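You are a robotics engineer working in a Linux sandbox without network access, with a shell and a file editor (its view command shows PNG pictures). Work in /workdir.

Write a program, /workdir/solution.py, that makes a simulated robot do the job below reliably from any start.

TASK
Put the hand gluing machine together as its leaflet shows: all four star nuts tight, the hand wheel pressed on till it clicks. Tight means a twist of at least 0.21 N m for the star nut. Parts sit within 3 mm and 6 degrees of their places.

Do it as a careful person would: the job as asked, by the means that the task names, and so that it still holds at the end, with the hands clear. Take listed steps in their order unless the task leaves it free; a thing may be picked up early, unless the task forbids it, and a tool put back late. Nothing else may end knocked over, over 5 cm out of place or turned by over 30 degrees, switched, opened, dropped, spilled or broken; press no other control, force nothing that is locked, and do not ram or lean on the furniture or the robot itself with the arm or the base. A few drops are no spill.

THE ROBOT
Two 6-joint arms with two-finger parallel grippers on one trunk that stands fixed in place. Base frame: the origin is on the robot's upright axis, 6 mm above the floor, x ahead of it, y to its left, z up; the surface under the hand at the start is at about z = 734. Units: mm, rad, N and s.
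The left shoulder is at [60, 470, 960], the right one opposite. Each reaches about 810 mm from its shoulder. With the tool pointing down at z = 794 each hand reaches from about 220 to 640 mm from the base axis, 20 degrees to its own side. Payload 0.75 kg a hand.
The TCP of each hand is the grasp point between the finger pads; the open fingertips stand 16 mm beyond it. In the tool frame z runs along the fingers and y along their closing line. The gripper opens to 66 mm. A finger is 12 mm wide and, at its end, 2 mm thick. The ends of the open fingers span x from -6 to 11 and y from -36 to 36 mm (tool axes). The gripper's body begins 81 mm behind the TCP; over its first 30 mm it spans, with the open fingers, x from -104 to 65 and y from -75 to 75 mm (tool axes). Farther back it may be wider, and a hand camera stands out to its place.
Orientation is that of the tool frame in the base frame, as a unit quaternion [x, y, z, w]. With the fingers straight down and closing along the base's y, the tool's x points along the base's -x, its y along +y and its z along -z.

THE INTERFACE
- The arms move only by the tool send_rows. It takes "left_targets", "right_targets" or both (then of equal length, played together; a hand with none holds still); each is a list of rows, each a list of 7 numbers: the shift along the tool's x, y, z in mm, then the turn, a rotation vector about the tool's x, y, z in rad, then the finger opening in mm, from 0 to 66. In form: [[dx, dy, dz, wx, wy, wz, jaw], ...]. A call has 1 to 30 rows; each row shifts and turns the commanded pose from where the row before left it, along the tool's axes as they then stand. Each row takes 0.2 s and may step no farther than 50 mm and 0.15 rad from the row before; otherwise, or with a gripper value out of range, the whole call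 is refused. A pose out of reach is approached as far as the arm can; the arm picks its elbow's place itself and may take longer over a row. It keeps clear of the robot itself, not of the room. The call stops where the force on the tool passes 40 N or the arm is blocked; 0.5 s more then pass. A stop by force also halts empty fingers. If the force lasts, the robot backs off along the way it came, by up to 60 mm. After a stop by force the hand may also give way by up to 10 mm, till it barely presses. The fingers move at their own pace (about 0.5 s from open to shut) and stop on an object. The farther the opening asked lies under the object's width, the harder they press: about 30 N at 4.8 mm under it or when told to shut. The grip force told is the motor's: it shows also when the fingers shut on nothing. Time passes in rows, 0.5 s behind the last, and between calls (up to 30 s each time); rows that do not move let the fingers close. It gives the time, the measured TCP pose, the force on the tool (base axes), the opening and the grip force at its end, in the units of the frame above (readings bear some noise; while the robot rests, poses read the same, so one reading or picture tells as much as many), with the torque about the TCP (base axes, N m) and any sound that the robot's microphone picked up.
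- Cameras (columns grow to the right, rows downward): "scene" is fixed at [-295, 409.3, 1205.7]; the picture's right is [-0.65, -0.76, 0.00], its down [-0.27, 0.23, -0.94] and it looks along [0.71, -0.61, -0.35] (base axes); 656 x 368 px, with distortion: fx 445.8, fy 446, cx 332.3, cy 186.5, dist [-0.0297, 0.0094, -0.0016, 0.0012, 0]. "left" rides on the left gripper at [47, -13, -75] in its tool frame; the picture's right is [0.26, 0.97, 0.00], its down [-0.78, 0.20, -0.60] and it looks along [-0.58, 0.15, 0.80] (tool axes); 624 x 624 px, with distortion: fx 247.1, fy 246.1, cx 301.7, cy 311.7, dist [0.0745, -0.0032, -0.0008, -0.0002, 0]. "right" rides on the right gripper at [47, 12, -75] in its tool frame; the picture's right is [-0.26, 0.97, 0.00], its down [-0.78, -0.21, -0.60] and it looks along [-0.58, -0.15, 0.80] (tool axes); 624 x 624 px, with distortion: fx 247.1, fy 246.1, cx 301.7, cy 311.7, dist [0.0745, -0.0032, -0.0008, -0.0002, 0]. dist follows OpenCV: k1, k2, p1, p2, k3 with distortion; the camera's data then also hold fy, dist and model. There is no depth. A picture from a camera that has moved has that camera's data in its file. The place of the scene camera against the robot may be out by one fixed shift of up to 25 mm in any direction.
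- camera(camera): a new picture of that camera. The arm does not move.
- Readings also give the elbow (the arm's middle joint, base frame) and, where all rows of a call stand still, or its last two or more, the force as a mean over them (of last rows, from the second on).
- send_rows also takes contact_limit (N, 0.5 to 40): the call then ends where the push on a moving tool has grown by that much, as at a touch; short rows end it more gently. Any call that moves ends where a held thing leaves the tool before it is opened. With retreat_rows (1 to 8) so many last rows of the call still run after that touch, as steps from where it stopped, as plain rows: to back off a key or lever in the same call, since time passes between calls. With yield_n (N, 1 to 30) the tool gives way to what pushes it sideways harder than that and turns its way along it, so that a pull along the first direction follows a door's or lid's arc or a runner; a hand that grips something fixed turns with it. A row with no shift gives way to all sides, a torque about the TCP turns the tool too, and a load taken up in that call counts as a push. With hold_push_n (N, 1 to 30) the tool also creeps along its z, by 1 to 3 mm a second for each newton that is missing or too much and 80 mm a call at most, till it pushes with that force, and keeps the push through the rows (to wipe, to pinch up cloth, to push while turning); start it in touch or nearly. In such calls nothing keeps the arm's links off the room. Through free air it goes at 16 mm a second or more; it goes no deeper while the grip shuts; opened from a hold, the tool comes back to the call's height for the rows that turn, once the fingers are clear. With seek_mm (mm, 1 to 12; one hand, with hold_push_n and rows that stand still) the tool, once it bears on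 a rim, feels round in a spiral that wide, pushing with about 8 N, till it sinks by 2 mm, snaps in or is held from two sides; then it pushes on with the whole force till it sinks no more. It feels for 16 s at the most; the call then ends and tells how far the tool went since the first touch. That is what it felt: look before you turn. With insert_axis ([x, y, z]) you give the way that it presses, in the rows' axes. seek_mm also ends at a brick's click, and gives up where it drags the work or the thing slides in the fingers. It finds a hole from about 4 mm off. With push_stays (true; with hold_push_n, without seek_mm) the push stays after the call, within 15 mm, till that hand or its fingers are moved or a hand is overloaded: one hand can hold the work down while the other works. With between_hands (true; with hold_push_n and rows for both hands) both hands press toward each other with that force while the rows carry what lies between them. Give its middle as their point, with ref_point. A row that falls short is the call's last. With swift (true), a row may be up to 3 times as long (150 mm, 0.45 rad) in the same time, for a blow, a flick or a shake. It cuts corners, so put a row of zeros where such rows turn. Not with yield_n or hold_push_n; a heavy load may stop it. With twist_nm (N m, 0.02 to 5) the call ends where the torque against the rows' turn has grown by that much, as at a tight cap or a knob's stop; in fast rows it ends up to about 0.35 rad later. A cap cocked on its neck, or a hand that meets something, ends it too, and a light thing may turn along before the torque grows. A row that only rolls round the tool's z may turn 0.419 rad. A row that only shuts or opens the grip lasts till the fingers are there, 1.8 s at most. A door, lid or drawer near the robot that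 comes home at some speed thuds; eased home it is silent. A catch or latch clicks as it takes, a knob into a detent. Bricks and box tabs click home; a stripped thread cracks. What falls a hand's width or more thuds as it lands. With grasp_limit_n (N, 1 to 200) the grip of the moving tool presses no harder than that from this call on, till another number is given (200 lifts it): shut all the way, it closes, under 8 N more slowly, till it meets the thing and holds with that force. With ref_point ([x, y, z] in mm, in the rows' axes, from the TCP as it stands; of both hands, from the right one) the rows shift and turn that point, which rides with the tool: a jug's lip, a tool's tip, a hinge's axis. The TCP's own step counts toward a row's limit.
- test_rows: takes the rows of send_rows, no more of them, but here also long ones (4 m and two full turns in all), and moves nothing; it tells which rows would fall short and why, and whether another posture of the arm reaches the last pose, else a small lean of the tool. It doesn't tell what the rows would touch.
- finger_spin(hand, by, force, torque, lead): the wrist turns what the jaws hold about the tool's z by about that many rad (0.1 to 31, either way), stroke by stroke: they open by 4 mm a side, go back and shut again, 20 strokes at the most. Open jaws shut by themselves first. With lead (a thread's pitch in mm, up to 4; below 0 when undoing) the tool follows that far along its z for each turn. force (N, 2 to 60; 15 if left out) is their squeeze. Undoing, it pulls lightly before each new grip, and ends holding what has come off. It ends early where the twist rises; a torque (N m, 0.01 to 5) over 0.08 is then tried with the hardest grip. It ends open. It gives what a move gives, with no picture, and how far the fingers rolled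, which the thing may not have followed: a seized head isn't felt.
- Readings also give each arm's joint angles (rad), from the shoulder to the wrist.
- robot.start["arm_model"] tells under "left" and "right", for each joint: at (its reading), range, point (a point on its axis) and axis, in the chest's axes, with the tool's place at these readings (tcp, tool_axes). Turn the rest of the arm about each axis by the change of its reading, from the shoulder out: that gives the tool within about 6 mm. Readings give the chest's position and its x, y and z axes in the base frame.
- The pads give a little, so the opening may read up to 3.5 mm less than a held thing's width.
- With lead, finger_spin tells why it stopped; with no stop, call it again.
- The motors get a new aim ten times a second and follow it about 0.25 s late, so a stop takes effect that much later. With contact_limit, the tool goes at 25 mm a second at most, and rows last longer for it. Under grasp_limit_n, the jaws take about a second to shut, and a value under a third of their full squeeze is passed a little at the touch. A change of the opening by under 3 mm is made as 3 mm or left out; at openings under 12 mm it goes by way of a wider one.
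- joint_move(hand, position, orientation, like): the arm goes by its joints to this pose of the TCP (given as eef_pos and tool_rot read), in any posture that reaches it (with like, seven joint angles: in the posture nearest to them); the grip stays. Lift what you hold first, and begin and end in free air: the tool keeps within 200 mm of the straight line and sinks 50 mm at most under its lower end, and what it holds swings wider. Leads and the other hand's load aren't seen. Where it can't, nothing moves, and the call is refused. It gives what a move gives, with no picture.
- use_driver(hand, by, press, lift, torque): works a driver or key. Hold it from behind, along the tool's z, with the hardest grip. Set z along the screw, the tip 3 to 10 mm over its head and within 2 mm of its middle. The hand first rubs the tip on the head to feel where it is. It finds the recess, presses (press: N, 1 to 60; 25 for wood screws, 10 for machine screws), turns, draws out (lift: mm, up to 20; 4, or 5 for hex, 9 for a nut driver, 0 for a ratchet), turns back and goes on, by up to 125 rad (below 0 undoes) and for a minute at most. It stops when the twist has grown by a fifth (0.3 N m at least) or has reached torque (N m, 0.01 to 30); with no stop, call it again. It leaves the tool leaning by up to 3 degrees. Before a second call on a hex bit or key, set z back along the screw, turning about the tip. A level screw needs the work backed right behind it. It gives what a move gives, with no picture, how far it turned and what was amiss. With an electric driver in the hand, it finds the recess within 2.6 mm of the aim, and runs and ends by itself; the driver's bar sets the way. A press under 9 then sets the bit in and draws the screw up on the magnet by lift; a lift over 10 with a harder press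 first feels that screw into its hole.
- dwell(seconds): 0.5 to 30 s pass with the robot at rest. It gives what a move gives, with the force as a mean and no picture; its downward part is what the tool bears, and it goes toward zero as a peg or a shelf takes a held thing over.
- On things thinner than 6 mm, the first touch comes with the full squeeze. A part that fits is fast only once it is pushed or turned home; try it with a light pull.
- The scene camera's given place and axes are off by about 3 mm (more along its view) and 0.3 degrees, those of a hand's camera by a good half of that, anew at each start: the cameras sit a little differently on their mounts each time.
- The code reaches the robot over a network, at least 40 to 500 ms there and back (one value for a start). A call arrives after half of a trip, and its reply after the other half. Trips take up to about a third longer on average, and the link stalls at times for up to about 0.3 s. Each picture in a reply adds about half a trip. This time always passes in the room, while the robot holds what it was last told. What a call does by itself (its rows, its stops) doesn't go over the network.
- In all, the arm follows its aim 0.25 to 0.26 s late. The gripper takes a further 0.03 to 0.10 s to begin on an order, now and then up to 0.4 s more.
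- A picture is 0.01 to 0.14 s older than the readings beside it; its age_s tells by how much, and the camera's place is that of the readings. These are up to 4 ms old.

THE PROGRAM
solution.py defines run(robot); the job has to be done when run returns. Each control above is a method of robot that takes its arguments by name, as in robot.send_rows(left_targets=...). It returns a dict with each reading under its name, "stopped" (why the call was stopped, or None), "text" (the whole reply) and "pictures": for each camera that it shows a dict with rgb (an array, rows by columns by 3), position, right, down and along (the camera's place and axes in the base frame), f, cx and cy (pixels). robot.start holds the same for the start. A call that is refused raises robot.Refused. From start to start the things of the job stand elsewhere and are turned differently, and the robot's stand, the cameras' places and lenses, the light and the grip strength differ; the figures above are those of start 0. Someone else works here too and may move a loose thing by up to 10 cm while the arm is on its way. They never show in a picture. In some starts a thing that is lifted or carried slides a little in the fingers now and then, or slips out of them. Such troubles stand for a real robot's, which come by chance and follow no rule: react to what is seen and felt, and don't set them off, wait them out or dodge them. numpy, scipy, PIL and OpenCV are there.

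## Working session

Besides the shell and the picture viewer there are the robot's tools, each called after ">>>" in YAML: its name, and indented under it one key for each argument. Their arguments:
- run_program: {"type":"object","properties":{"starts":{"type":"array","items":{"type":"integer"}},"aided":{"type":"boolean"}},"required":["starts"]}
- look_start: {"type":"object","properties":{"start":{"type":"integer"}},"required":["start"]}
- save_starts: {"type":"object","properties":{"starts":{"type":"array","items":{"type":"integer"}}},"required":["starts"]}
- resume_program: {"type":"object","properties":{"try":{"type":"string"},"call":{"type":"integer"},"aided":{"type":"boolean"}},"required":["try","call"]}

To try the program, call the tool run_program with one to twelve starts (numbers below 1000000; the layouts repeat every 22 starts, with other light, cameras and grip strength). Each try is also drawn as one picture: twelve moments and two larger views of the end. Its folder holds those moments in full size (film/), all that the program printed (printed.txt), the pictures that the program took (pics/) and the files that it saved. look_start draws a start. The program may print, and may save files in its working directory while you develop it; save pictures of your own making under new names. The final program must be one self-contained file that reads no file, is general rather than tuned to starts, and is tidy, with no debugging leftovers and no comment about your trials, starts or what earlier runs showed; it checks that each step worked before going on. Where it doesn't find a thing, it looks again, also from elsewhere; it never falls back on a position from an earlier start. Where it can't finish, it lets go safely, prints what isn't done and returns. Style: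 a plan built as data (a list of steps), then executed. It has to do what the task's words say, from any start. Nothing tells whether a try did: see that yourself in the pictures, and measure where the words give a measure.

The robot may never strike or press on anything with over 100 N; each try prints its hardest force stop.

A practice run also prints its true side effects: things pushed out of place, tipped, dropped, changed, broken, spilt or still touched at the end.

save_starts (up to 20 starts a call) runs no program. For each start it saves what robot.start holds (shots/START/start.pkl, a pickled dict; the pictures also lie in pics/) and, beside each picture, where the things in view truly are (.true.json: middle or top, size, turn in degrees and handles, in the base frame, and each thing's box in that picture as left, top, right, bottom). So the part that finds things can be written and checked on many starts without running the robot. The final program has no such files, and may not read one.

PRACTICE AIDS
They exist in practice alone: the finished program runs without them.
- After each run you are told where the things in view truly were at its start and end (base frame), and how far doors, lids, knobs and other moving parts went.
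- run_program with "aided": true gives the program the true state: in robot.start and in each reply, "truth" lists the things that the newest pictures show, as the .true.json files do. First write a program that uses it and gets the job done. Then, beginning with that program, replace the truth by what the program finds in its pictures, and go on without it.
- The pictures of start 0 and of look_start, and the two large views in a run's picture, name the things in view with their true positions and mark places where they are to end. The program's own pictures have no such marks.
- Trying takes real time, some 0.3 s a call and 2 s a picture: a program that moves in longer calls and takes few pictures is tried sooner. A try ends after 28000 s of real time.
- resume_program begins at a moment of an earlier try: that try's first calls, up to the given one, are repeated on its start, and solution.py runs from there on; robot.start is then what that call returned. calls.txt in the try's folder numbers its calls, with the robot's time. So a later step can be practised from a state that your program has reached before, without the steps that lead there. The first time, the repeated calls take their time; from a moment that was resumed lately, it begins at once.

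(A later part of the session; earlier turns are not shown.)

```bash
cd /workdir && cat src/f_find.py; cat dev/devrun.py; cat solution.py
```

```text
from e_models import *
# ---------------------------------------------------------------- finding things

CELL = 2.5
AREA = (80, -830), (780, 480)
ROUGH_TABLE = 738
LYING = np.array([10, 10, 1.5, 0.003, 0.003, 0.3])  # the slack in the pose of a thing that lies on the bench
SCORE = operator.itemgetter(1)


def tints(rgb):
    """How much redder and how much bluer than green each pixel is."""
    tones = np.log(rgb.astype(np.float32) + 8)
    return tones[..., ::2] - tones[..., 1:2]


def grid(low, high, cell, z):
    x, y = np.meshgrid(np.arange(low[0], high[0], cell), np.arange(low[1], high[1], cell), indexing="ij")
    return np.dstack([x, y, np.full_like(x, z)])


def fill(image, cells, value):
    """Fills the convex hull of the cells (row, column)."""
    cv2.fillConvexPoly(image, cv2.convexHull((16 * cells[:, ::-1]).astype(np.int32)), value, shift=4)


def wood_tint(pictures, table):
    """The tint of the bench as one camera sees it."""
    seen = []
    for picture in pictures:
        pixels = picture.project(grid((260, -450), (580, 300), 8.0, table))
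        seen.append(tints(sample(picture.rgb, pixels)[sample(free_view(picture, 6), pixels) > 0]))
    seen = np.concatenate(seen)
    return np.median(seen[seen @ [1, -1] > 0.15], axis=0)


def colours(picture, wood):
    """Masks of the green, yellow, red and grey pixels."""
    rgb = cv2.GaussianBlur(picture.rgb, (0, 0), 0.7)
    u, v = np.moveaxis(tints(rgb) - wood, -1, 0)
    green = (u < -0.32) & (v > u)
    yellow = ~green & (v < -0.2) & (u < -0.6 * v)
    red = ~yellow & (u > 0.14)
    grey = ~(green | yellow | red) & ((v - u > 0.5 * (wood[0] - wood[1])) | (rgb[..., 0] < 65))
    return np.dstack([green, yellow, red, grey]).astype(np.uint8)


class PlanView:
    """Level slices through a part of the bench, telling for each cell what colour the pictures see there."""

    LEVELS = np.array([0, 8, 15, 25, 35, 46])

    def __init__(self, pictures, woods, low, high, table):
        self.cells = grid(low, high, CELL, table)
        votes = np.zeros((len(self.LEVELS), *self.cells.shape[:2], 4), np.float32)
        seen = np.zeros((*votes.shape[:3], 1), np.float32)
        for picture in pictures:
            masks, free = colours(picture, woods[picture.chain]), free_view(picture, 5)
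            for k, level in enumerate(self.LEVELS):
                pixels = picture.project(self.cells + level * Z)
                sight = picture.eye - self.cells - level * Z
                weight = (sample(free, pixels) * 1e5 * sight[..., 2] / np.maximum(norm(sight), 200) ** 3)[..., None]
                votes[k] += sample(masks, pixels) * weight
                seen[k] += weight
        bare = seen - votes.sum(-1, keepdims=True)
        self.bare = (bare / (seen + 0.3))[0, ..., 0] > 0.6
        self.shares = votes / (0.7 * (votes + bare) + 0.3 * seen + 0.05)
        wood = cv2.morphologyEx(self.bare.astype(np.uint8), cv2.MORPH_OPEN, np.ones((5, 5)))
        self.bench = cv2.morphologyEx(wood, cv2.MORPH_CLOSE, np.ones((90, 90)))

    def strike_out(self, corners):
        """Forgets the colours where a known thing stands."""
        mask = np.zeros(self.bare.shape, np.uint8)
        fill(mask, (corners - self.cells[0, 0])[:, :2] / CELL, 1)
        self.shares[:, mask > 0] = 0

    def match(self, solids, colour, rest):
        """For each cell, how well the solids' footprint there is filled with the colour, and nothing around it."""
        solids = [apply(rest, solid) for solid in solids]
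        corners = np.vstack(solids)
        half = int(abs(corners[:, :2]).max() / CELL) + 5
        inside = np.zeros((2 * half + 1, 2 * half + 1), np.float32)
        for solid in solids:
            fill(inside, solid[:, :2] / CELL + half, 1)
        around = cv2.dilate(inside, np.ones((7, 7))) - cv2.dilate(inside, np.ones((3, 3)))
        level = abs(self.LEVELS - 0.8 * solids[0][:, 2].max() - 0.2 * solids[0][:, 2].min()).argmin()
        share = np.minimum(self.shares[level][..., colour].sum(-1), 1) ** 2
        return cv2.filter2D(share, -1, inside / inside.sum() - 1.6 * around / around.sum())

    def guesses(self, solids, colour, rests, apart):
        """Yields the likely places of a thing, best first, each as the poses `rests` there, best first."""
        matches = np.array([self.match(solids, colour, rest) for rest in rests], np.float16)
        best = matches.max(0) * (0.5 + 0.5 * self.bench)
        while best.max() > 0.1:
            i, j = np.unravel_index(best.argmax(), best.shape)
            self.last = best[i, j]  #DEV
            yield [shifted(rests[k], self.cells[i, j]) for k in np.argsort(-matches[:, i, j])]
            cv2.circle(best, (int(j), int(i)), int(apart / CELL), 0, -1)


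def best_views(pictures, point, screens, count=6):
    """The nearest pictures that show the point."""
    pictures = sorted(pictures, key=lambda picture: norm(picture.eye - point))
    return list(itertools.islice((p for p in pictures if in_sight(p, point[None], screens)[0]), count))


def leaflet_solid(points, frame):
    """The tent that the leaflet forms, from the spots on its sloping face behind the machine."""
    local = apply(inv(frame), points)
    local = local[(local[:, 0] > 80) & (norm(local[:, :2]) < 620) & (abs(local[:, 2] - 160) < 140)]
    face = local[:0]
    for a, b, c in np.random.default_rng(0).choice(local, (300, 3)):
        normal = unit(np.cross(b - a, c - a))
        near = abs((local - a) @ normal) < 2
        if 0.3 < abs(normal[2]) < 0.7 and near.sum() > len(face):
            face = local[near]
    normal = np.linalg.svd(face - face.mean(0), full_matrices=False)[2][2]
    axes = pose(face.mean(0) * [1, 1, 0], heading(-normal * normal[2]) * Z)
    face, slope = apply(inv(axes), face), abs(normal[2]) / norm(normal[:2])
    sides = np.sort(face[:, 1])
    first = (np.searchsorted(sides, sides + LEAFLET_WIDTH) - np.arange(len(sides))).argmax()
    last = sides[sides < sides[first] + LEAFLET_WIDTH][-1]
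    span, foot, depth = (last - LEAFLET_WIDTH - 8, sides[first] + LEAFLET_WIDTH + 8), -slope * face[:, 2].mean(), slope * LEAFLET_HEIGHT
    return apply(frame @ axes, stacked(((foot, foot + 2 * depth), span, 0), ((foot + depth,), span, LEAFLET_HEIGHT)))


@dataclass(eq=False)
class Thing:
    kind: Kind
    pose: np.ndarray
    fitted: bool = False

    @property
    def middle(self):
        return apply(self.pose, self.kind.shape.middle)


class Bench:
    """What is known of the workplace: the machine's frame, the parts, and what else stands in the way."""

    def __init__(self, chains, pictures):
        points = calibrate(chains, pictures)
        self.woods = {chain: wood_tint([p for p in pictures if p.chain is chain], ROUGH_TABLE) for chain in chains}
        frame = self.find_frame(pictures)
        self.frame = pose(frame[:3, 3], heading(frame[:3, 0]) * Z)
        self.table = self.frame[2, 3]
        level = self.frame @ inv(frame)
        for chain in chains:
            chain.foot = level @ chain.foot
        for picture in pictures:
            picture.place()
        self.walls = [(Shape([solid], step=50), np.eye(4))
                      for solid in (leaflet_solid(apply(level, points), self.frame), PLATFORM)]
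        self.things, self.holders, self.ground = [], [], []
        self.kept = None, None

    def find_frame(self, pictures):
        view = PlanView(pictures, self.woods, (150, -650), (700, 350), ROUGH_TABLE)
        slack = np.array([10, 10, 10, 0.01, 0.01, 0.1])
        rests = [pose(turn=a * DEG * Z) for a in range(0, 180, 4)]
        for guess, *_ in itertools.islice(view.guesses(FRAME.solids[:1], GREEN, rests, 30), 4):
            views = best_views(pictures, guess[:3, 3] + 50 * Z, [], 10)
            place, _ = max((fit(FRAME, guess @ pose(turn=a * Z), views[:5], slack, reach=12) for a in (0, np.pi)), key=SCORE)
            place, score = fit(FRAME, place, views, slack)
            if score > 0.5:
                return place
        raise Trouble("the machine's frame was not found")

    def screens(self, but=None):
        """Everything that can hide something, as shapes with their poses."""
        return [(FRAME, self.frame), *self.walls, *((t.kind.shape, t.pose) for t in self.things if t is not but)]

    def terrain(self, but=None):
        """The terrain without one of the parts; the last one is kept while nothing moves."""
        obstacles = self.screens(but) + self.holders
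        state = np.array([place for _, place in obstacles]).tobytes()
        if state != self.kept[0]:
            self.kept = state, Terrain(self.table, obstacles)
        return self.kept[1]

    def bare_terrain(self, steps):
        """The terrain with no loose parts, as it is after these steps."""
        parts = [(step.kind.shape, self.frame @ pose(step.seat)) for step in steps]
        return Terrain(self.table, [(FRAME, self.frame), *self.walls, *self.holders, *parts])

    def loose(self, kind=None):
        return [thing for thing in self.things if kind in (None, thing.kind) and not thing.fitted]

    def on_machine(self, thing):
        local = apply(inv(self.frame), thing.middle)
        return (abs(local) < FRAME.high + [0, 20 * (local[2] > 45), 50]).all()

    def sightings(self, kind, view, pictures, rest):
        """Yields likely poses, with their scores, of parts of a kind that are not yet known and lie as in `rest`."""
        shape = kind.shape
        rest = shifted(rest, -apply(rest, shape.middle) * [1, 1, 0])
        rests = [pose(turn=a * DEG * Z) @ rest for a in range(0, 180, 10 if shape.radius > 40 else 20)]
        for shown, place in self.screens():
            view.strike_out(apply(place, shown.corners))
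        beside = [[t.pose @ pose(x * X)] for t in self.loose() for x in (72, -72) if kind.holder is t.kind.holder is CRADLE]
        for guesses in itertools.chain(beside, view.guesses(shape.solids, kind.colour, rests, min(shape.radius, 35))):
            middle, screens = apply(guesses[0], shape.middle), self.screens()
            views = best_views(pictures, middle, screens)
            guesses = guesses[:1 if shape.radius > 40 else 3]
            if kind.folds == 1 or abs(rest[2, 2]) < 0.99:
                body = apply(guesses[0], shape.solids[0].mean(0)) if kind is STEEL else middle
                guesses += [pose(body, np.pi * Z) @ shifted(guess, -body) for guess in guesses]
            place, _ = max((fit(shape, guess, views, LYING, screens=screens, reach=7) for guess in guesses), key=SCORE)
            place, score = fit(shape, place, views, LYING, screens=screens)
            log("guess", kind.name, apply(place, shape.middle), place[2, :3], "%.2f" % score)  #DEV
            yield place, score * all(norm(apply(place, shape.middle) - other.middle) > 15 for other in self.things)

    def take_stock(self, pictures):
        """Finds the parts as they are supplied, and notes their holders and the ground that they stand on."""
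        view = PlanView(pictures, self.woods, *AREA, self.table)
        for kind in KINDS:
            sightings = itertools.islice(self.sightings(kind, view, pictures, pose(kind.raised * Z)), 14)
            for place in itertools.islice((place for place, score in sightings if score > kind.proof), kind.count):
                self.things.append(Thing(kind, place))
                self.ground.append(self.things[-1].middle[:2])
                if kind.holder:
                    self.holders.append((Shape(kind.holder, step=50), place))

    def find_again(self, thing, pictures, spot):
        """Looks round a spot for a part, however it may lie; returns whether it was found."""
        kind, screens = thing.kind, self.screens()
        view = PlanView(pictures, self.woods, spot - 200, spot + 200, self.table)
        found = [fit(kind.shape, thing.pose, best_views(pictures, thing.middle, screens), LYING, screens=screens, reach=7)]
        for rest in kind.rests + [pose(kind.raised * Z)] * bool(kind.holder):
            found += itertools.islice(self.sightings(kind, view, pictures, rest), 4)
        place, score = max(found, key=SCORE)
        if score > kind.proof:
            thing.pose = place
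            self.things.append(thing)
        return score > kind.proof
"""development wrapper: logging, overlays, snapshots"""
import sys,os,pickle,time,glob,traceback;sys.path[:0]=['/workdir/dev','/workdir/src']
from i_job import *
import i_job,h_work,f_find
from view import draw
cv2.setNumThreads(1)
try:
    import ctypes
    for l in glob.glob(os.path.dirname(np.__file__)+'/../numpy.libs/*openblas*'): ctypes.CDLL(l).scipy_openblas_set_num_threads64_(1)
except Exception as e: print(e)
np.set_printoptions(suppress=True,precision=1,linewidth=200)
class Count:
    def __init__(s,robot,n=0): s._r=robot;s.start=robot.start;s.Refused=robot.Refused;s.n=n;s.f=open('rec.pkl','wb');s.truth=None
    def __getattr__(s,name):
        if name.startswith('__'): raise AttributeError(name)
        def call(**kw):
            r=getattr(s._r,name)(**kw);s.n+=1;s.truth=r.get('truth') or s.truth
            pickle.dump((name,kw,{k:v for k,v in r.items() if k!='pictures'},s.n),s.f);s.f.flush();return r
        return call
FIX=[*KINDS,*PLAN,FRAME,*[k.shape for k in KINDS]]
def dump(obj,path):
    class P(pickle.Pickler):
        def persistent_id(s,o):
            if isinstance(o,Count):return 'robot'
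            if isinstance(o,Terrain):return 'none'
            for i,f in enumerate(FIX):
                if o is f:return i
    P(open(path,'wb')).dump(obj)
def load(path,robot=None):
    class U(pickle.Unpickler):
        def persistent_load(s,i):return robot if i=='robot' else None if i=='none' else FIX[i]
    o=U(open(path,'rb')).load()
    return o
def rundir(run,start='*'):return glob.glob(f'/workdir/runs/{int(run):03d}_*start{start}')[0]
class D:robot=None;job=None
def setup(robot,n=0):
    D.robot=robot=Count(robot,n);LOG[0]=True;os.makedirs('dbg',exist_ok=True);os.makedirs('snap',exist_ok=True);os.makedirs('pk',exist_ok=True)
    f=open('log.txt','w');import a_base
    a_base.print=lambda *a,**k:print('%4d'%robot.n,*a,file=f,flush=True)
    def sh(label,p,things,score):
        c=things[-1] if label=='frame' and things[-1][0] is not FRAME else things[0]
        cv2.imwrite('dbg/%04d_%s.jpg'%(robot.n,label),draw(p,things,center=apply(c[1],c[0].middle),half=min(c[0].radius*1.2+(25 if label=='frame' else 8),110),n=420,label='%d %s %.2f'%(robot.n,label,score)))
    SHOW[:]=[sh];old=Arm.picture
    def pic(s):
        p=old(s);p.id=robot.n;pickle.dump((s.name,p.angles,p.opening,p.focal,p.middle,p.dist),open('pk/%d'%p.id,'wb'));return p
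    Arm.picture=pic
    return robot
def snap(*extra):
    dump((D.job,extra),'snap/%d.pkl'%D.robot.n);log('SNAP')
def resume(robot,run,start,n):
    robot=setup(robot,n);D.job,extra=load(rundir(run,start)+'/snap/%d.pkl'%n,robot);D.job.bench.kept=None,None
    return D.job,extra
def getpic(run,start,n,job):
    d=rundir(run,start);name,angles,opening,f,m,dist=pickle.load(open(d+'/pk/%d'%n,'rb'))
    ids=sorted(int(f) for f in os.listdir(d+'/pk'));fs=sorted(glob.glob(d+'/pics/*.png'),key=lambda f:int(os.path.basename(f).split('_')[0]))
    rgb=cv2.imread(fs[ids.index(n)-len(ids)])[...,::-1]
    p=Picture(dict(rgb=rgb,f=f[0],fy=f[1],cx=m[0],cy=m[1],dist=dist),next(w.chain for w in job.workers.values() if w.name==name),angles,opening);p.id=n;return p
import sys; sys.path[:0]=['/workdir/dev']
from devrun import *
def run(robot):
    J,_=resume(robot,17,2,528);L,R=J.workers.values()
    def go(w,q):w.follow(w.paced(np.linspace(w.goal,q,12),38),rest=2)
    R.travel(parked(R.chain))
    log('before',R.angles*1e3);R.adrift=True;b=R.bias.copy();R.regain_aim();log('after',R.angles*1e3,R.heard,R.reply['t']);R.bias=b
    R.adrift=True;R.aim=shifted(R.aim,[5,0,10]);R.regain_aim();log('after2',R.angles*1e3,R.heard,R.reply['t'],difference(read_tool(R.reply,'right'),R.aim));R.bias=b
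    R.opening=30
    q=R.chain.inverse(pose((430,-140,1000),pointing_down(40*DEG,35*DEG)))[0];go(R,q);L.opening=66
    rng=np.random.default_rng(1)
    def view(point,eye):
        best=None
        for a in np.arange(0,6.28,.1):
            d=unit(point-eye);Rm=Rotation.align_vectors([d],[unit(np.array([-.25,.1,.95]))])[0].as_matrix();Rm=rot(a*d)@Rm
            T=pose(eye-Rm@L.chain.camera[:3,3],Rm);ql,c=ease(L.chain,T[None],738);c=c[0]+.5*norm(ql[0]-L.goal)
            if best is None or c<best[0]:best=c,ql[0]
        log('view',best[0])
        if np.isfinite(best[0]):go(L,best[1]);return True
    out=[]
    def shot():p=L.picture();out.append((p.id,R.angles,R.width))
    c=apply(R.tool,-100*Z);side=unit(np.cross(Z,c-R.chain.shoulder))
    if view(c,c+270*side):
        for a in np.arange(-2.88,2.9,.262*2):
            go(R,np.r_[q[:5],a+.262]if a<2.7 else np.r_[q[:5],0]);shot()
    w=apply(R.tool,-200*Z)
    for e in([0,0,0],[0,0,130],[0,0,-130],[150,40,-100]):
        if view(w,w+250*side+e):shot()
    pickle.dump(out,open('out.pkl','wb'))
```

```bash
cd /workdir && cat src/g_plan.py
```

```text
from f_find import *
# ---------------------------------------------------------------- room for the hand

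def surface(solids, step):
    """Points along the edges and over the faces of solids."""
    shape = Shape(solids, step=0.7 * step)
    shares = np.array([(i, j, 24 - i - j) for i in range(25) for j in range(25 - i)]) / 24
    faces = np.vstack([shares @ solid[corners] for solid in solids for corners in ConvexHull(solid).simplices])
    points = np.vstack([shape.corners, shape.edges[:, 0], thinned(faces, step)])
    return points[shape.distance(points) > -1]


FINGER_POINTS = surface(finger_solids(0)[:1], 8)
BODY_POINTS = np.vstack([surface(BODY, 16), [point for point in surface(BODY, 7) if point[2] > -112]])
LINK_POINTS = {4: thinned(surface(FOREARM, 24), 14), 5: thinned(surface(WRIST, 14), 9)}
HAND_CORNERS = hand_shape(40).corners


def hand_points(opening):
    return np.vstack([*mirrored(FINGER_POINTS + opening / 2 * Y, "y"), BODY_POINTS])


def grounded(tools, table):
    """For each pose of the tool, whether the hand comes too near the bench."""
    heights = tools[:, 2, :3] @ HAND_CORNERS.T + tools[:, 2, 3:] - table
    return (heights < np.clip(-0.15 * HAND_CORNERS[:, 2], 1.4, 12)).any(1)


def folded(chain, q):
    """For each posture, whether the hand comes too near its own forearm."""
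    elbow, wrist, tools = chain.links(q)
    forearm = np.einsum("ni,nij->nj", unit(elbow - wrist), tools[:, :3, :3])
    spokes = HAND_CORNERS + chain.hand * Z
    return ((spokes ** 2).sum(1) - np.maximum(forearm @ spokes.T, 0) ** 2 < 48 ** 2).any(1)


class Terrain:
    """The heights of all that stands on the bench, swollen by each of several margins."""

    MARGINS = (1, 2, 3, 5, 8, 13, 20)
    CORNER, SIZE, UNIT = np.array([0, -900]), np.array([1000, 1700]), 1.25

    def __init__(self, table, obstacles):
        self.table = table
        heights = np.zeros(self.SIZE, np.uint8)
        for shape, place in obstacles:
            planes = shape.faces @ inv(place)
            for solid, faces in zip(shape.solids, np.split(planes, shape.first[1:])):
                self.draw(heights, apply(place, solid), faces)
        self.maps = []
        for growth in np.diff((0, *self.MARGINS)):
            disc = norm(grid((-growth, -growth), (growth + 1, growth + 1), 1, 0)) < growth + 0.3
            heights = cv2.dilate(heights, disc.astype(np.uint8))
            heights = cv2.add(heights, (heights > 0) * np.uint8(round(growth / self.UNIT)))
            self.maps.append(heights)

    def draw(self, heights, corners, faces):
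        low, high = (np.clip(edge[:2] - self.CORNER, 0, self.SIZE).astype(int) for edge in (corners.min(0), corners.max(0) + 1))
        under = faces[:, 2] < -0.01
        cells = grid(low + self.CORNER, high + self.CORNER, 1.0, self.table)
        tops = -(cells @ faces[:, :3].T + faces[:, 3]) / np.where(under, faces[:, 2], np.maximum(faces[:, 2], 1e-3))
        top = tops[..., ~under].min(-1)
        top = np.clip(top / self.UNIT + 0.5, 0, 255) * (top >= tops[..., under].max(-1))
        patch = heights[low[0]:high[0], low[1]:high[1]]
        np.maximum(patch, top.astype(np.uint8), out=patch)

    def clearance(self, poses, points):
        """For each pose of a body of points, the widest margin that it keeps; 0 where it keeps none."""
        result = np.zeros(len(poses))
        points = np.vstack([points.T, np.ones(len(points))]).astype(np.float32)
        poses = shifted(poses, -np.r_[self.CORNER - 0.5, self.table])[:, :3].astype(np.float32)
        for first in range(0, len(poses), 100):
            x, y, z = (poses[first:first + 100] @ points).transpose(1, 0, 2)
            cell = np.clip(x, 0, self.SIZE[0] - 1).astype(np.int32) * int(self.SIZE[1]) + np.clip(y, 0, self.SIZE[1] - 1).astype(np.int32)
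            which = np.broadcast_to(np.arange(len(z))[:, None], z.shape)
            kept, z = result[first:first + 100], np.maximum(z / self.UNIT, 0)
            kept[:] = self.MARGINS[-1]
            for heights, narrower in zip(self.maps[::-1], (0, *self.MARGINS)[-2::-1]):
                hit = z < heights.take(cell)
                z, cell, which = z[hit], cell[hit], which[hit]
                kept[which] = narrower
        return result

    def arm_clearance(self, chain, q, points, sag=0):
        """The same for postures of an arm, with its forearm and the points that ride on its tool."""
        room = self.clearance(shifted(chain.forward(q), -sag * Z), points)
        for joints, link in LINK_POINTS.items():
            free = room > 0
            if free.any():
                places = chain.forward(np.where(np.arange(6) < joints, q[free], -chain.offset))
                room[free] = np.minimum(room[free], (kept := self.clearance(places, link)) * (kept >= 5))
        return room


# ---------------------------------------------------------------- choosing grasps

PICK_SPARE, RELEASE_SPARE = 11, 8  # how much wider than a part the fingers open, at the least


@dataclass
class Grasps:
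    tools: np.ndarray   # the tool's poses in the part's axes
    widths: np.ndarray
    handicaps: np.ndarray
    rough: bool = False  # the part will shift and turn as the fingers shut

    def __getitem__(self, chosen):
        return Grasps(self.tools[chosen], self.widths[chosen], self.handicaps[chosen], self.rough)


@functools.cache
def square_grasps(kind):
    """All the ways of pinching a part squarely in which the hand touches it nowhere else."""
    found = []
    for (point, line, width, handicap), side in itertools.product(kind.pinches, (1, -1)):
        hand = hand_shape(width + 2)
        for angle, depth in itertools.product(range(0, 360, 10), (8.5, 11, 13)):
            ahead = rot(angle * DEG * line) @ -Z
            tool = pose(point, np.column_stack([np.cross(side * line, ahead), side * line, ahead]))
            tool = tool @ pose((0 if kind is NUT else -3.5, 0, -depth))
            if hand.distance(apply(inv(tool), kind.shape.cloud)).min() > 0 and kind.shape.distance(apply(tool, hand.corners)).min() > 0.5:
                found.append((tool, width, handicap + 0.12 * (depth - 8.5)))
    return Grasps(*map(np.array, zip(*found)))


def rough_grasps(thing):
    """Pinches of a small part that lean, lie askew or begin off its middle: good enough for fetching it."""
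    kind = thing.kind
    cloud = apply(thing.pose, thinned(surface(kind.shape.solids, 3), 3)).astype(np.float32)
    lines = np.array([(thing.pose @ turn)[:3, :3] @ pinch[1] for turn in kind.turns for pinch in kind.pinches])
    yaw, lean, tilt = DEG * np.array(list(itertools.product(range(0, 360, 12), (0, -11, 11, -22, 22), range(-63, 64, 7)))).T
    axes = rot(np.outer(yaw, Z)) @ rot(np.outer(lean, X)) @ rot(np.outer(tilt, Y)) @ pointing_down(0)
    askew = np.arccos(np.minimum(abs(axes[..., 1] @ lines.T).max(1), 1))
    found = []
    for along, depth in itertools.product((0, -28, 28) if kind is BAR else (0,), (2, 6, 13)):
        point = apply(thing.pose, kind.shape.middle + along * X)
        point[2] = cloud[:, 2].max() - depth
        x, y, z = np.moveaxis((cloud - point.astype(np.float32)) @ axes.astype(np.float32), -1, 0)
        by_fingers, by_pads = (z < 5) & (abs(x) < 9 - z / 3), (abs(z + 4) < 7) & (abs(x) < 5)
        low, high = y.min(1, where=by_fingers, initial=99), y.max(1, where=by_fingers, initial=-99)
        pinched = y.max(1, where=by_pads, initial=-99) - y.min(1, where=by_pads, initial=99)
        for shift in (0, -10, 10, -20, 20):
            tools = np.tile(np.eye(4), (len(axes), 1, 1))
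            tools[:, :3, :3] = axes
            tools[:, :3, 3] = point - axes @ [4, 0, 12] + axes[..., 1] * ((low + high) / 2 + shift)[:, None]
            widths = 3 * np.ceil((high - low + 2 * abs(shift)) / 3)
            good = (pinched > np.maximum(high - low - 7, 5)) & (widths <= OPEN - 6)
            handicaps = 4 + 5 * askew + 6 * abs(lean) + 0.12 * abs(shift) + 0.03 * abs(along) + 4 / depth
            found.append((inv(thing.pose) @ tools[good], widths[good], handicaps[good]))
    return Grasps(*map(np.concatenate, zip(*found)), rough=True)


def ease(chain, tools, table):
    """Postures for tool poses, and a cost for how awkward each is; infinite where it is out of reach."""
    q, room = chain.inverse(tools)
    cost = 3 * (1 + tools[:, 2, 2]) + 5 * np.maximum(0.25 - room, 0) + 8 * np.maximum(0.8 - q[:, 2], 0)
    cost[room < 0] = np.inf
    if (room >= 0).any():
        cost[room >= 0] += np.where(grounded(tools[room >= 0], table) | folded(chain, q[room >= 0]), np.inf, 0)
    return q, cost


def holds(chain, terrain, places, grasps, spare=PICK_SPARE, lift=45 * Z):
    """The cost of holding a part, for each of an array of its poses and each of the grasps.

    There must be room for fingers `spare` wider than the part, and reach to shift it by `lift`.
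    """
    costs = np.full((*places.shape[:-2], len(grasps.tools)), np.inf)
    steep = places[..., 2, :3] @ grasps.tools[:, :3, 2].T < -0.3
    if steep.any():
        *place, grasp = np.nonzero(steep)
        tools, widths = places[tuple(place)] @ grasps.tools[grasp], grasps.widths[grasp]
        _, first, same = np.unique((tools[:, :3].reshape(-1, 12) @ np.sqrt(np.arange(101, 113)) + widths).round(6), True, True)
        tools, widths = tools[first], widths[first]
        q, cost = ease(chain, tools, terrain.table)
        lifted, strain = ease(chain, shifted(tools, lift), terrain.table)
        cost = np.where(abs(lifted - q).max(1) < 1.2, 0.7 * cost + 0.3 * strain, np.inf)
        for width in np.unique(widths[np.isfinite(cost)]):
            chosen = np.isfinite(cost) & (widths == width)
            room = terrain.arm_clearance(chain, q[chosen], hand_points(min(width + spare, OPEN)))
            cost[chosen] += np.where(room > 0, 12 / (room + 1e-9) ** 1.5, np.inf)
        costs[steep] = cost[same]
    return costs


# ---------------------------------------------------------------- choosing moves

@dataclass
class Move:
    """How one arm takes a part from where it is to where it lets it go."""

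    cost: float
    chain: Chain = None
    thing: Thing = None
    grasp: Grasps = None
    origin: np.ndarray = None
    target: np.ndarray = None
    drop: float = 0     # how far short of the target the hand lets go
    step: Step = None   # the step that it completes; none if it only sets the part down


@dataclass
class Picks:
    """The costs at which one arm can pick a part up, for each of its poses `origins` and each of the grasps."""

    chain: Chain
    thing: Thing
    grasps: Grasps
    origins: np.ndarray
    costs: np.ndarray

    @property
    def cost(self):
        return self.costs.min()

    def best_move(self, puts, targets, among=slice(None)):
        """The cheapest move and the number of its target, from the costs of putting the part down with some grasps."""
        costs = self.costs[:, among]
        total = costs.min(0) + puts
        target, turn, grasp = np.unravel_index(total.argmin(), total.shape)
        return Move(total.min(), self.chain, self.thing, self.grasps[among][grasp],
                    self.origins[costs[:, grasp].argmin()], targets[target, turn]), target


COST = operator.attrgetter("cost")
NO_MOVE = Move(np.inf)
AWKWARD = 7     # a cost from which on other ways are looked for


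def picks_of(chains, terrain, thing):
    """The ways in which the arms can pick a part up: squarely, and also roughly where that is awkward."""
    def costed(grasps, origins):
        return [Picks(chain, thing, grasps, origins, holds(chain, terrain, origins, grasps) + grasps.handicaps) for chain in chains]

    found = costed(square_grasps(thing.kind), thing.pose @ thing.kind.turns)
    if min(map(COST, found)) > AWKWARD and thing.kind.shape.radius < 50:
        found += costed(rough_grasps(thing), thing.pose[None])
    return found


def seat_costs(chain, terrain, frame, step):
    """The cost of fitting a part, for each of the step's drops, each turn and each square grasp."""
    seats, way = frame @ pose(step.seat) @ step.kind.turns, frame[:3, :3] @ step.way
    costs = np.array([holds(chain, terrain, shifted(seats, drop * way), square_grasps(step.kind), RELEASE_SPARE,
                            (step.start - drop) * way) + 1.5 * drop / max(step.slide, 1) for drop in step.drops])
    if step.action == "screw":
        stroke = np.cumprod([np.roll(costs, n, axis=1) < costs + 4 for n in range(1, 7)], axis=0).sum(0)
        costs += np.array([np.inf, 4, 2.5, 1.5, 1, 0.5, 0])[stroke]
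    return costs


def likeness(tools, tool):
    """From 0 to 1: how nearly each of the tool poses is turned like the one."""
    return np.exp(-2 * ((tools - tool)[..., :3, :3] ** 2).sum((-1, -2)))


def spread(costs, tools, count):
    """The numbers of so many cheap grasps that differ from each other."""
    costs, chosen = costs.copy(), []
    while len(chosen) < count and np.isfinite(costs.min()):
        chosen.append(costs.argmin())
        costs += 1.5 * likeness(tools, tools[chosen[-1]])
        costs[chosen[-1]] = np.inf
    return np.array(chosen, int)


def free_spots(bench, thing, rests, count, rng):
    """Poses on free ground among the parts, at which the part could be set down as in one of `rests`."""
    shape, hull = thing.kind.shape, ConvexHull(bench.ground).equations
    spots = grid(*AREA, 12.0, bench.table).reshape(-1, 3)
    spots = spots[(spots[:, :2] @ hull[:, :2].T + hull[:, 2]).max(1) < 15]
    rests = [shifted(rest, -apply(rest, shape.middle) * [1, 1, 0]) for rest in rests]
    places = np.array([pose(spot, rng.uniform(0, 2 * np.pi) * Z) @ rng.choice(rests) for spot in rng.choice(spots, 12 * count)])
    return places[bench.terrain(thing).clearance(places, thinned(shape.cloud, 10)) >= 13][:count]


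def staging(bench, ways, needs, rng, avoid=None):
    """The best move that sets a part down where it can be taken again with a grasp that its seat needs.

    `ways` are the part's picks, and `needs` holds for each arm the cost of each square grasp at the seat.
    """
    thing = ways[0].thing
    kind, grasps, terrain = thing.kind, square_grasps(thing.kind), bench.terrain(thing)
    toppled = kind.uprightness(thing.pose) < 0.8
    places = free_spots(bench, thing, kind.rests if toppled else kind.rests[:1], (1 + 2 * toppled) * 1200 // (2 + len(kind.turns)), rng)
    if avoid is not None:
        places = places[norm(places[:, :3, 3] - avoid) > 150]
    if not len(places):
        return NO_MOVE
    targets = places[:, None] @ kind.turns
    after = np.array([60 - 20 * kind.uprightness(place) for place in places])
    for chain, need in needs.items():
        need = np.where(grounded(grasps.tools, kind.shape.low[2]), np.inf, need + grasps.handicaps)
        among = spread(need, grasps.tools, 12)
        costs = holds(chain, terrain, targets, grasps[among], PICK_SPARE + 4) + need[among]
        after = np.minimum(after, costs.min((1, 2), initial=np.inf))
    order = np.argsort(after)[:len(places) // (1 if toppled else 2) + 1]
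    moves = [NO_MOVE]
    for picks in ways:
        among = spread(picks.costs.min(0), picks.grasps.tools, 16)
        if len(among):
            puts = holds(picks.chain, terrain, targets[order], picks.grasps[among], PICK_SPARE + 4)
            moves.append(picks.best_move(puts + after[order, None, None], targets[order], among)[0])
    return min(moves, key=COST)


# ---------------------------------------------------------------- finding a way through the air

def raised(chain, q, height, leaning=False):
    """A posture like q with the hand so much higher.

    Where the arm would not reach, the wrist is drawn in, and the fingers with it unless the hand is leaning.
    """
    _, wrist, tool = chain.links(q)
    reach = wrist - chain.foot[:3, 3]
    longest = max(norm(reach), 0.98 * (chain.upper + chain.fore))
    draw = min(np.sqrt(longest ** 2 - (reach[2] + height) ** 2) / norm(reach[:2]) - 1, 0) * reach * [1, 1, 0]
    if leaning:
        tool[:3, :3] = swing(tool[:3, 2], unit(tool[:3, 2] - draw / chain.hand / max(tool[2, 2] ** 2, 0.5))) @ tool[:3, :3]
    tool[:3, 3] = wrist + draw + height * Z + chain.hand * tool[:3, 2]
    high = chain.inverse(tool)[0]
    high[4] = min(high[4], max(q[4], 1.9))
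    return np.clip(q + wrap(high - q), chain.range[:, 0] + 0.03, chain.range[:, 1] - 0.03)


def route(chain, terrain, start, goal, points):
    """Two chains of postures from start to goal: one up and across over everything, and one down."""
    def sampled(a, b):
        return np.linspace(a, b, int(norm((b - a) * [50, 50, 40, 20, 20, 10])) + 2)

    def margin(q, sag=0):
        return (terrain.arm_clearance(chain, q, points, sag) * ~folded(chain, q)).min()

    def flying(q):
        tools = chain.forward(q)
        return (tools[:, 2, :3] @ points.T + tools[:, 2, 3:]).min() > terrain.table + 58 and margin(q, 10)

    def ladder(q):
        rungs, least = [q], min(margin(q[None]), 1)
        for height in (20, 25, 30, 30, 35, 40, 45, 50):
            options = [raised(chain, rungs[-1], height, leaning) for leaning in (False, True)]
            higher, room = max(((option, margin(sampled(rungs[-1], option)[1:])) for option in options), key=SCORE)
            if room < least:
                break
            rungs.append(higher)
        return [(rungs[:n + 1], flying(rung[None])) for n, rung in enumerate(rungs)]

    pairs = sorted(itertools.product(ladder(start), ladder(goal)), key=lambda pair: len(pair[0][0]) + len(pair[1][0]))
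    middle = chain.inverse(parked(chain))[0]
    for wanted, detour in itertools.product((20, 8), (False, True)):
        for (up, first), (down, last) in pairs:
            via = [np.where([0, 1, 1, 1, 1, 0], middle, (up[-1] + down[-1]) / 2)] * detour
            legs = itertools.pairwise([up[-1], *via, down[-1]])
            if min(first, last) >= wanted and all(flying(sampled(a, b)) >= wanted for a, b in legs):
                return up + via + down[-1:], down[::-1]
    raise Trouble("there is no free way for the arm")


def viewpoints(bench, chain, point, count, rng, but=None):
    """Tool poses in free air from which an arm's camera sees a point from different sides, with their cost."""
    axes = np.array([pointing_down(*angles) for angles in rng.uniform(-1, 1, (1500, 3)) * [np.pi, 0.9, 0.9]])
    eyes = point - rng.uniform(170, 380, (len(axes), 1)) * (axes @ unit(chain.camera[:3, 2] + 0.6 * Z))
    tools = np.array([pose(eye - turn @ chain.camera[:3, 3], turn) for eye, turn in zip(eyes, axes)])
    q, cost = ease(chain, tools, bench.table + 65)
    for shape, place in bench.screens(but):
        cost += 30 * shape.hides(apply(inv(place), point), apply(inv(place), eyes))
    fine = np.isfinite(cost)
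    if fine.any():
        fine[fine] = bench.terrain().arm_clearance(chain, q[fine], hand_points(OPEN), 10) >= 20
    cost, chosen, total = np.where(fine, 0.3 * cost + norm(eyes - point) / 60, np.inf), [], 20 * count
    while len(chosen) < count and np.isfinite(cost.min()):
        chosen.append(cost.argmin())
        total += min(cost.min() - 20, 0)
        cost += 6 * np.exp(-4 * norm(unit(eyes - point) - unit(eyes[chosen[-1]] - point)) ** 2)
    return total, chain, tools[sorted(chosen, key=lambda n: q[n, 5])]


def parked(chain):
    return pose((330, chain.shoulder[1], 1050), pointing_down(0))
import f_find; f_find.Terrain = Terrain  #DEV
```

```bash
cd /workdir && cat src/h_work.py
```

```text
from g_plan import *
# ---------------------------------------------------------------- handling parts

def show(*a):  #DEV
    for f in SHOW: f(*a)  #DEV
SHOW = []  #DEV
def mm(v): return v * [1, 1, 1, 1 / DEG, 1 / DEG, 1 / DEG]  #DEV
PADS = np.array([3.5, 0, 9])    # the middle of the finger pads, in the tool's axes
THREAD, LEAD = 8.6, 0.2         # how far above its seat a nut meets the thread, and how far it sinks per rad
NOTCH = np.pi / NUT.folds       # the turn after which the fingers fit a nut again
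TIGHT = 0.45                    # the twist, as read, that leaves a nut surely over 0.21 N m


class Lost(Trouble):
    """A part is not where it was thought to be."""

    def __init__(self, thing, what):
        super().__init__(f"the {thing.kind.name} {what}")
        self.thing = thing


class Worker(Arm):
    """An arm that picks parts up, measures them in its fingers, and puts them in place."""

    def __init__(self, robot, name):
        super().__init__(robot, name)
        self.bench = None
        self.load = None        # the part in the fingers
        self.held = np.eye(4)   # its pose in the tool's axes
        self.hold_score = 0.0   # how well that pose fitted the last picture

    def travel(self, tool):
        """Takes the hand, with what it holds, over everything to a pose."""
        points = hand_points(max(self.width, self.opening) + 3)
        if self.load:
            points = np.vstack([points, apply(self.held, thinned(self.load.kind.shape.cloud, 8))])
        goal, room = self.chain.inverse(tool)
        if room < -0.2:
            raise Trouble(f"the {self.name} arm does not reach")
        if abs(goal - self.goal).max() > 0.02:
            across, down = route(self.chain, self.bench.terrain(), self.goal, goal, points)
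            self.regain_aim()
            self.follow(self.paced(across, 38), rest=1)
            if len(down) > 1:
                self.follow(self.paced(down, 22), rest=1)

    def measure(self, thing, pictures):
        """Refines the pose of a loose part."""
        shape = thing.kind.shape
        slack = np.array([6, 6, 2, 0.01, 0.01, 0.15])
        place, score = fit(shape, thing.pose, pictures, slack, screens=self.bench.screens(thing), reach=4)
        log("   measure", thing.kind.name, mm(difference(place, thing.pose)), "%.2f" % score)  #DEV
        show("measure", pictures[-1], [(shape, place)], score)  #DEV
        if score < thing.kind.proof:
            raise Lost(thing, "is not where it was")
        thing.pose = place

    def measure_load(self, picture, rough=False):
        """Refines the pose of the part in the fingers, and searches more widely if it seems to have slid."""
        shape, axes, screens = self.load.kind.shape, picture.tool @ pose(PADS), self.bench.screens()
        prior = picture.tool @ self.held
        place, score = fit(shape, prior, [picture], np.array([2, 0.7, 2, 0.015, 0.06, 0.015]), axes, screens)
        if rough or score < self.hold_score - 0.1:
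            slack = np.array([5, 2, 4, 0.4, 0.3, 0.6] if rough else [7, 0.7, 7, 0.02, 0.4, 0.02])
            changes = slack * np.random.default_rng(0).uniform(-1, 1, (60 if rough else 25, 6))
            guesses = (axes @ pose(change[:3], change[3:]) @ inv(axes) @ prior for change in changes)
            other = max((fit(shape, guess, [picture], slack, axes, screens, 5, prior) for guess in guesses), key=SCORE)
            log("   WIDE %.2f %.2f" % (score, other[1]))  #DEV
            if other[1] > score + 0.03:
                place, score = fit(shape, other[0], [picture], slack, axes, screens, prior=prior)
        log("   in hand", mm(difference(inv(picture.tool) @ place, self.held)), "%.2f" % score)  #DEV
        show("inhand", picture, [(shape, place)], score)  #DEV
        self.held, self.hold_score = inv(picture.tool) @ place, score

    def sighted_frame(self, picture, frame, point):
        """The machine's frame as this arm sees it from near a point of it."""
        screens = self.bench.screens()[1:] + ([(self.load.kind.shape, picture.tool @ self.held)] if self.load else [])
        slack = np.array([3, 3, 3, 0.005, 0.005, 0.005])
        place, score = fit(FRAME, frame, [picture], slack, frame @ pose(point), screens)
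        log("   frame", mm(difference(inv(frame) @ place @ pose(point), pose(point))), "%.2f" % score)  #DEV
        show("frame", picture, [(FRAME, place)] + screens[-1:], score)  #DEV
        return place if score > 0.3 else frame

    def pick(self, move):
        """Closes in on a part under the camera's eye, pinches it and lifts it clear."""
        thing, grasp, width = move.thing, move.grasp.tools, move.grasp.widths
        thing.pose = move.origin
        tool = thing.pose @ grasp
        roomy = self.bench.terrain(thing).clearance(tool[None], hand_points(width + 18))[0] >= 5
        self.opening = min(width + (18 if roomy else PICK_SPARE), OPEN)
        rim = apply(thing.pose, thing.kind.shape.corners)[:, 2].max() - apply(tool, hand_points(self.opening))[:, 2].min()
        above = (min(rim, 25) + 4) * Z
        self.travel(shifted(tool, above + 20 * Z))
        pictures = [self.picture()]
        self.measure(thing, pictures)
        self.line(shifted(thing.pose @ grasp, above))
        self.measure(thing, pictures + [self.picture()])
        tool = thing.pose @ grasp
        self.settle(shifted(tool, above), PADS, (1.5, 1.5, 3))
        self.line(tool, 10)
        self.settle(tool, PADS, (1, 1, 1.2), 3)
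        slip = difference(inv(tool) @ self.tool, np.eye(4))
        self.shut(thing.kind.grip)
        log("   gripped", self.width, width, mm(slip))  #DEV
        if not (self.width > 4 if move.grasp.rough else max(width - 4.5, 1) < self.width < width + 3):
            raise Lost(thing, "was missed by the fingers")
        self.bench.things.remove(thing)
        self.load, self.hold_score = thing, 0.75
        self.held = inv(grasp @ pose(slip[:3] * [1, 0, 1], slip[3:] * Y))
        if move.grasp.rough:
            self.held = shifted(self.held, -Y * apply(self.held, thing.kind.shape.middle) * (thing.kind is not BAR))
        self.line(shifted(self.tool, 35 * Z), 10)
        self.measure_load(self.picture(), move.grasp.rough)

    def let_go(self, place, spare, height):
        """Leaves the held part at a pose, and lifts the hand."""
        self.load.pose = place
        self.bench.things.append(self.load)
        self.load = None
        self.open(self.width + spare)
        self.follow(self.paced([self.angles, raised(self.chain, self.angles, height, leaning=True)], 12))

    def back_off(self):
        """After trouble, frees the hand and lifts it; returns the part that it has dropped, if any."""
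        dropped = self.load if self.width < 1 or "left the tool" in (self.reply["stopped"] or "") else None
        if dropped:
            dropped.pose = self.tool @ self.held
            self.send([], 3)
            self.load, dropped = (None, dropped) if self.width < 1 else (self.load, None)
        if not self.load and not self.opening:
            self.open(self.width + PICK_SPARE)
        self.follow(self.paced([self.angles, raised(self.chain, self.angles, 30, leaning=True)], 10))
        return dropped

    def advance(self, target, way, speed=5):
        """Moves the held part to a pose against `way`; returns by how much something keeps it back."""
        self.line(target @ inv(self.held), speed, free=False)
        lag = self.miss()[:3] @ way
        if lag < 2:
            self.learn()
        return lag

    def set_down(self, move):
        """Sets the held part down on the bench."""
        thing = self.load
        self.travel(shifted(move.target, 35 * Z) @ inv(self.held))
        self.measure_load(self.picture())
        above = shifted(move.target, 6 * Z) @ inv(self.held)
        self.line(above)
        self.settle(above, self.held[:3, 3], (2, 2, 2))
        for depth in (1, 4, 7):
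            if self.advance(shifted(move.target, -depth * Z), Z) > 1.5:
                break
        self.let_go(shifted(move.target, difference(self.tool @ self.held, move.target)[:3] * [1, 1, 0]), PICK_SPARE + 3, 45)
        self.measure(thing, [self.picture()])

    def line_up(self, move):
        """Brings the held part just before the mouth of its seat; returns its pose there as seen from this arm."""
        frame, step = self.bench.frame, move.step
        seat, way, aside = inv(frame) @ move.target, np.array(step.way), step.aside * X
        self.travel(frame @ shifted(seat, step.start * way + aside) @ inv(self.held))
        for stops in ([step.start * way + aside, (step.entry + 12) * way + aside, (step.entry + 4) * way], []):
            picture = self.picture()
            self.measure_load(picture)
            frame = self.sighted_frame(picture, frame, step.seat + step.entry * way)
            slid = norm(apply(self.held @ move.grasp.tools, HAND_CORNERS) - HAND_CORNERS).max() > 9
            last = shifted(move.target, move.drop * Z)[None]
            if slid and holds(self.chain, self.bench.terrain(), last, self.hold(), RELEASE_SPARE, Z).min() > move.cost + 4:
                raise Trouble(f"the {step.kind.name} has slid too far in the fingers")
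            for stop in stops:
                self.line(frame @ shifted(seat, stop) @ inv(self.held), 12)
        return frame @ seat

    def hold(self):
        """The present hold on the part, as the only one of a set of grasps."""
        return Grasps(inv(self.held)[None], np.array([self.width]), np.zeros(1))

    def height(self, target, way=Z):
        return (apply(self.tool, self.held[:3, 3]) - target[:3, 3]) @ way

    def insert(self, target, way, entry, end):
        """Feeds the held part in till it is `end` short of the target, feeling round for the way where it sticks."""
        poised = shifted(target, np.clip(self.height(target, way), entry + 2, entry + 5) * way)
        self.settle(poised @ inv(self.held), self.held[:3, 3], 0.6 + 1.4 * abs(way))
        across = np.linalg.svd(way[None])[2][1:]
        nudges = iter([radius * np.array([np.cos(2.4 * n), np.sin(2.4 * n)]) @ across for n, radius in enumerate(np.linspace(1.5, 4, 9))])
        nudge, stride = np.zeros(3), 8
        while nudge is not None and self.height(target, way) > end + 1.2:
            aim = max(self.height(target, way) - stride, end - 2.5)
            lag = self.advance(shifted(target, aim * way + nudge), way, stride / 2)
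            log("    insert", "aim %.1f at %.1f" % (aim, self.height(target, way)), mm(difference(inv(target) @ self.tool @ self.held, np.eye(4))))  #DEV
            stride = 16 if lag < 2 else 7
            if lag > 3.5:
                nudge = next(nudges, None) if self.height(target, way) > end + 2.2 else None
        if self.height(target, way) > end + 4:
            raise Trouble(f"the {self.load.kind.name} stuck on its way in")

    def lower(self, move):
        """Lowers the held part into its seat and lets go."""
        target = self.line_up(move)
        self.insert(target, Z, move.step.entry, move.drop)
        if move.step.play < 2:
            self.settle(shifted(target, (move.drop + 1) * Z) @ inv(self.held), self.held[:3, 3], (1.5, 0.7, 1.5), 3)
        self.let_go(move.target, move.grasp.widths - self.width + RELEASE_SPARE, 30)

    def screw(self, move):
        """Sets the held nut on its stud, runs it down stroke by stroke and tightens it."""
        def posture(angle, sunk):
            return self.chain.inverse(shifted(target, (THREAD - sunk) * Z) @ pose(turn=-angle * Z) @ inv(self.held))[0]

        def stroke(first, last, sunk, sinking=0.0):
            shares = np.linspace(0, 1, int(abs(last - first) / 0.28) + 2)[1:]
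            return [posture(first + share * (last - first), min(sunk + share * sinking, THREAD + 1.5)) for share in shares]

        target = self.line_up(move)
        self.insert(target, Z, move.step.entry, THREAD)
        first, last = self.sweep(posture)
        angle = done = 0.0
        while done < 2 * THREAD / LEAD:
            before = self.tool @ self.held
            try:
                self.follow(stroke(angle, last, LEAD * done + 2, LEAD * (last - angle)), free=False, twist_nm=0.15)
                turn = last - angle
            except Stopped:
                turn = wrap(-heading((inv(before) @ self.tool @ self.held)[:3, 0]) - 2.9) + 2.9
                if self.tighten(target):
                    return self.let_go(move.target, 13, 30)
            angle, done = angle + turn, done + max(turn, 0.3)
            sunk = min(LEAD * done, THREAD - 0.5)
            log("   turn done %.1f h %.1f" % (done, self.height(target)), self.reply[self.name + "_wrist_torque"], self.width)  #DEV
            self.follow([self.angles], free=False)
            self.open(42)
            self.follow(stroke(angle, first, sunk))
            self.settle(self.chain.forward(posture(first, sunk)), self.held[:3, 3], (1.6, 1.6, 2.5), 3)
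            self.shut(15 if LEAD * done < THREAD else FULL_GRIP)
            angle = first
        self.let_go(move.target, 13, 30)
        raise Lost(move.thing, "did not come tight")

    def sweep(self, posture):
        """The angles between which the hand can turn a nut, with room left at the end to tighten it."""
        angles = np.arange(-26, 27) * NOTCH / 2
        q = np.array([posture(angle, THREAD - 2) for angle in angles])
        fine = np.isfinite(ease(self.chain, self.chain.forward(q), self.bench.table)[1])
        fine &= self.bench.terrain().arm_clearance(self.chain, q, hand_points(42)) > 0
        joined = fine[1:] & fine[:-1] & (abs(np.diff(q, axis=0)).max(1) < 0.8)
        back, forth = np.cumprod(joined[25::-1]).sum(), np.cumprod(joined[26:]).sum()
        log("   sweep", back, forth)  #DEV
        if back // 2 * 2 + forth < 3:
            raise Trouble("the hand cannot turn the nut")
        return -(back // 2) * NOTCH, (forth - 1) * NOTCH / 2

    def tighten(self, target):
        """Twists the held nut on in small steps with the full grip; returns whether it came tight."""
        self.shut()
        tool, axis, twists = self.tool, pose(target[:3, 3]), [0.0]
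        for angle in 0.035 * np.arange(1, 16):
            self.follow([self.chain.inverse(axis @ pose(turn=-angle * Z) @ inv(axis) @ tool)[0]], free=False)
            twists.append(self.reply[self.name + "_wrist_torque"][2])
            log("   tighten %.2f twist %.2f lag %.0f h %.1f" % (angle, twists[-1], self.miss()[5] * 1e3, self.height(target)))  #DEV
            if min(twists[-2:]) > TIGHT or (angle > 0.15 and max(twists) < 0.2) or self.angles[5] * self.chain.sign > 2.99:
                break
        self.follow([self.angles], free=False)
        return min(twists[-2:]) > TIGHT

    def press(self, move):
        """Slides the held wheel onto the shaft and pushes harder and harder till it clicks."""
        target, way = self.line_up(move), self.bench.frame[:3, :3] @ move.step.way
        self.sounds = ""
        self.insert(target, way, move.step.entry, 1)
        for depth in range(8, 50, 3):
            if "snap" in self.sounds or "click" in self.sounds:
                self.follow([self.angles], free=False)
                return self.let_go(move.target, OPEN, 35)
            try:
                self.line(shifted(target, -depth * way) @ inv(self.held), 20, free=False)
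            except Stopped:
                pass
            log("   press", depth, "h %.1f" % self.height(target, way), self.reply[self.name + "_force"], self.sounds)  #DEV
        self.line(shifted(target, move.step.start * way) @ inv(self.held), 10)
        raise Trouble("the hand wheel did not click")
```

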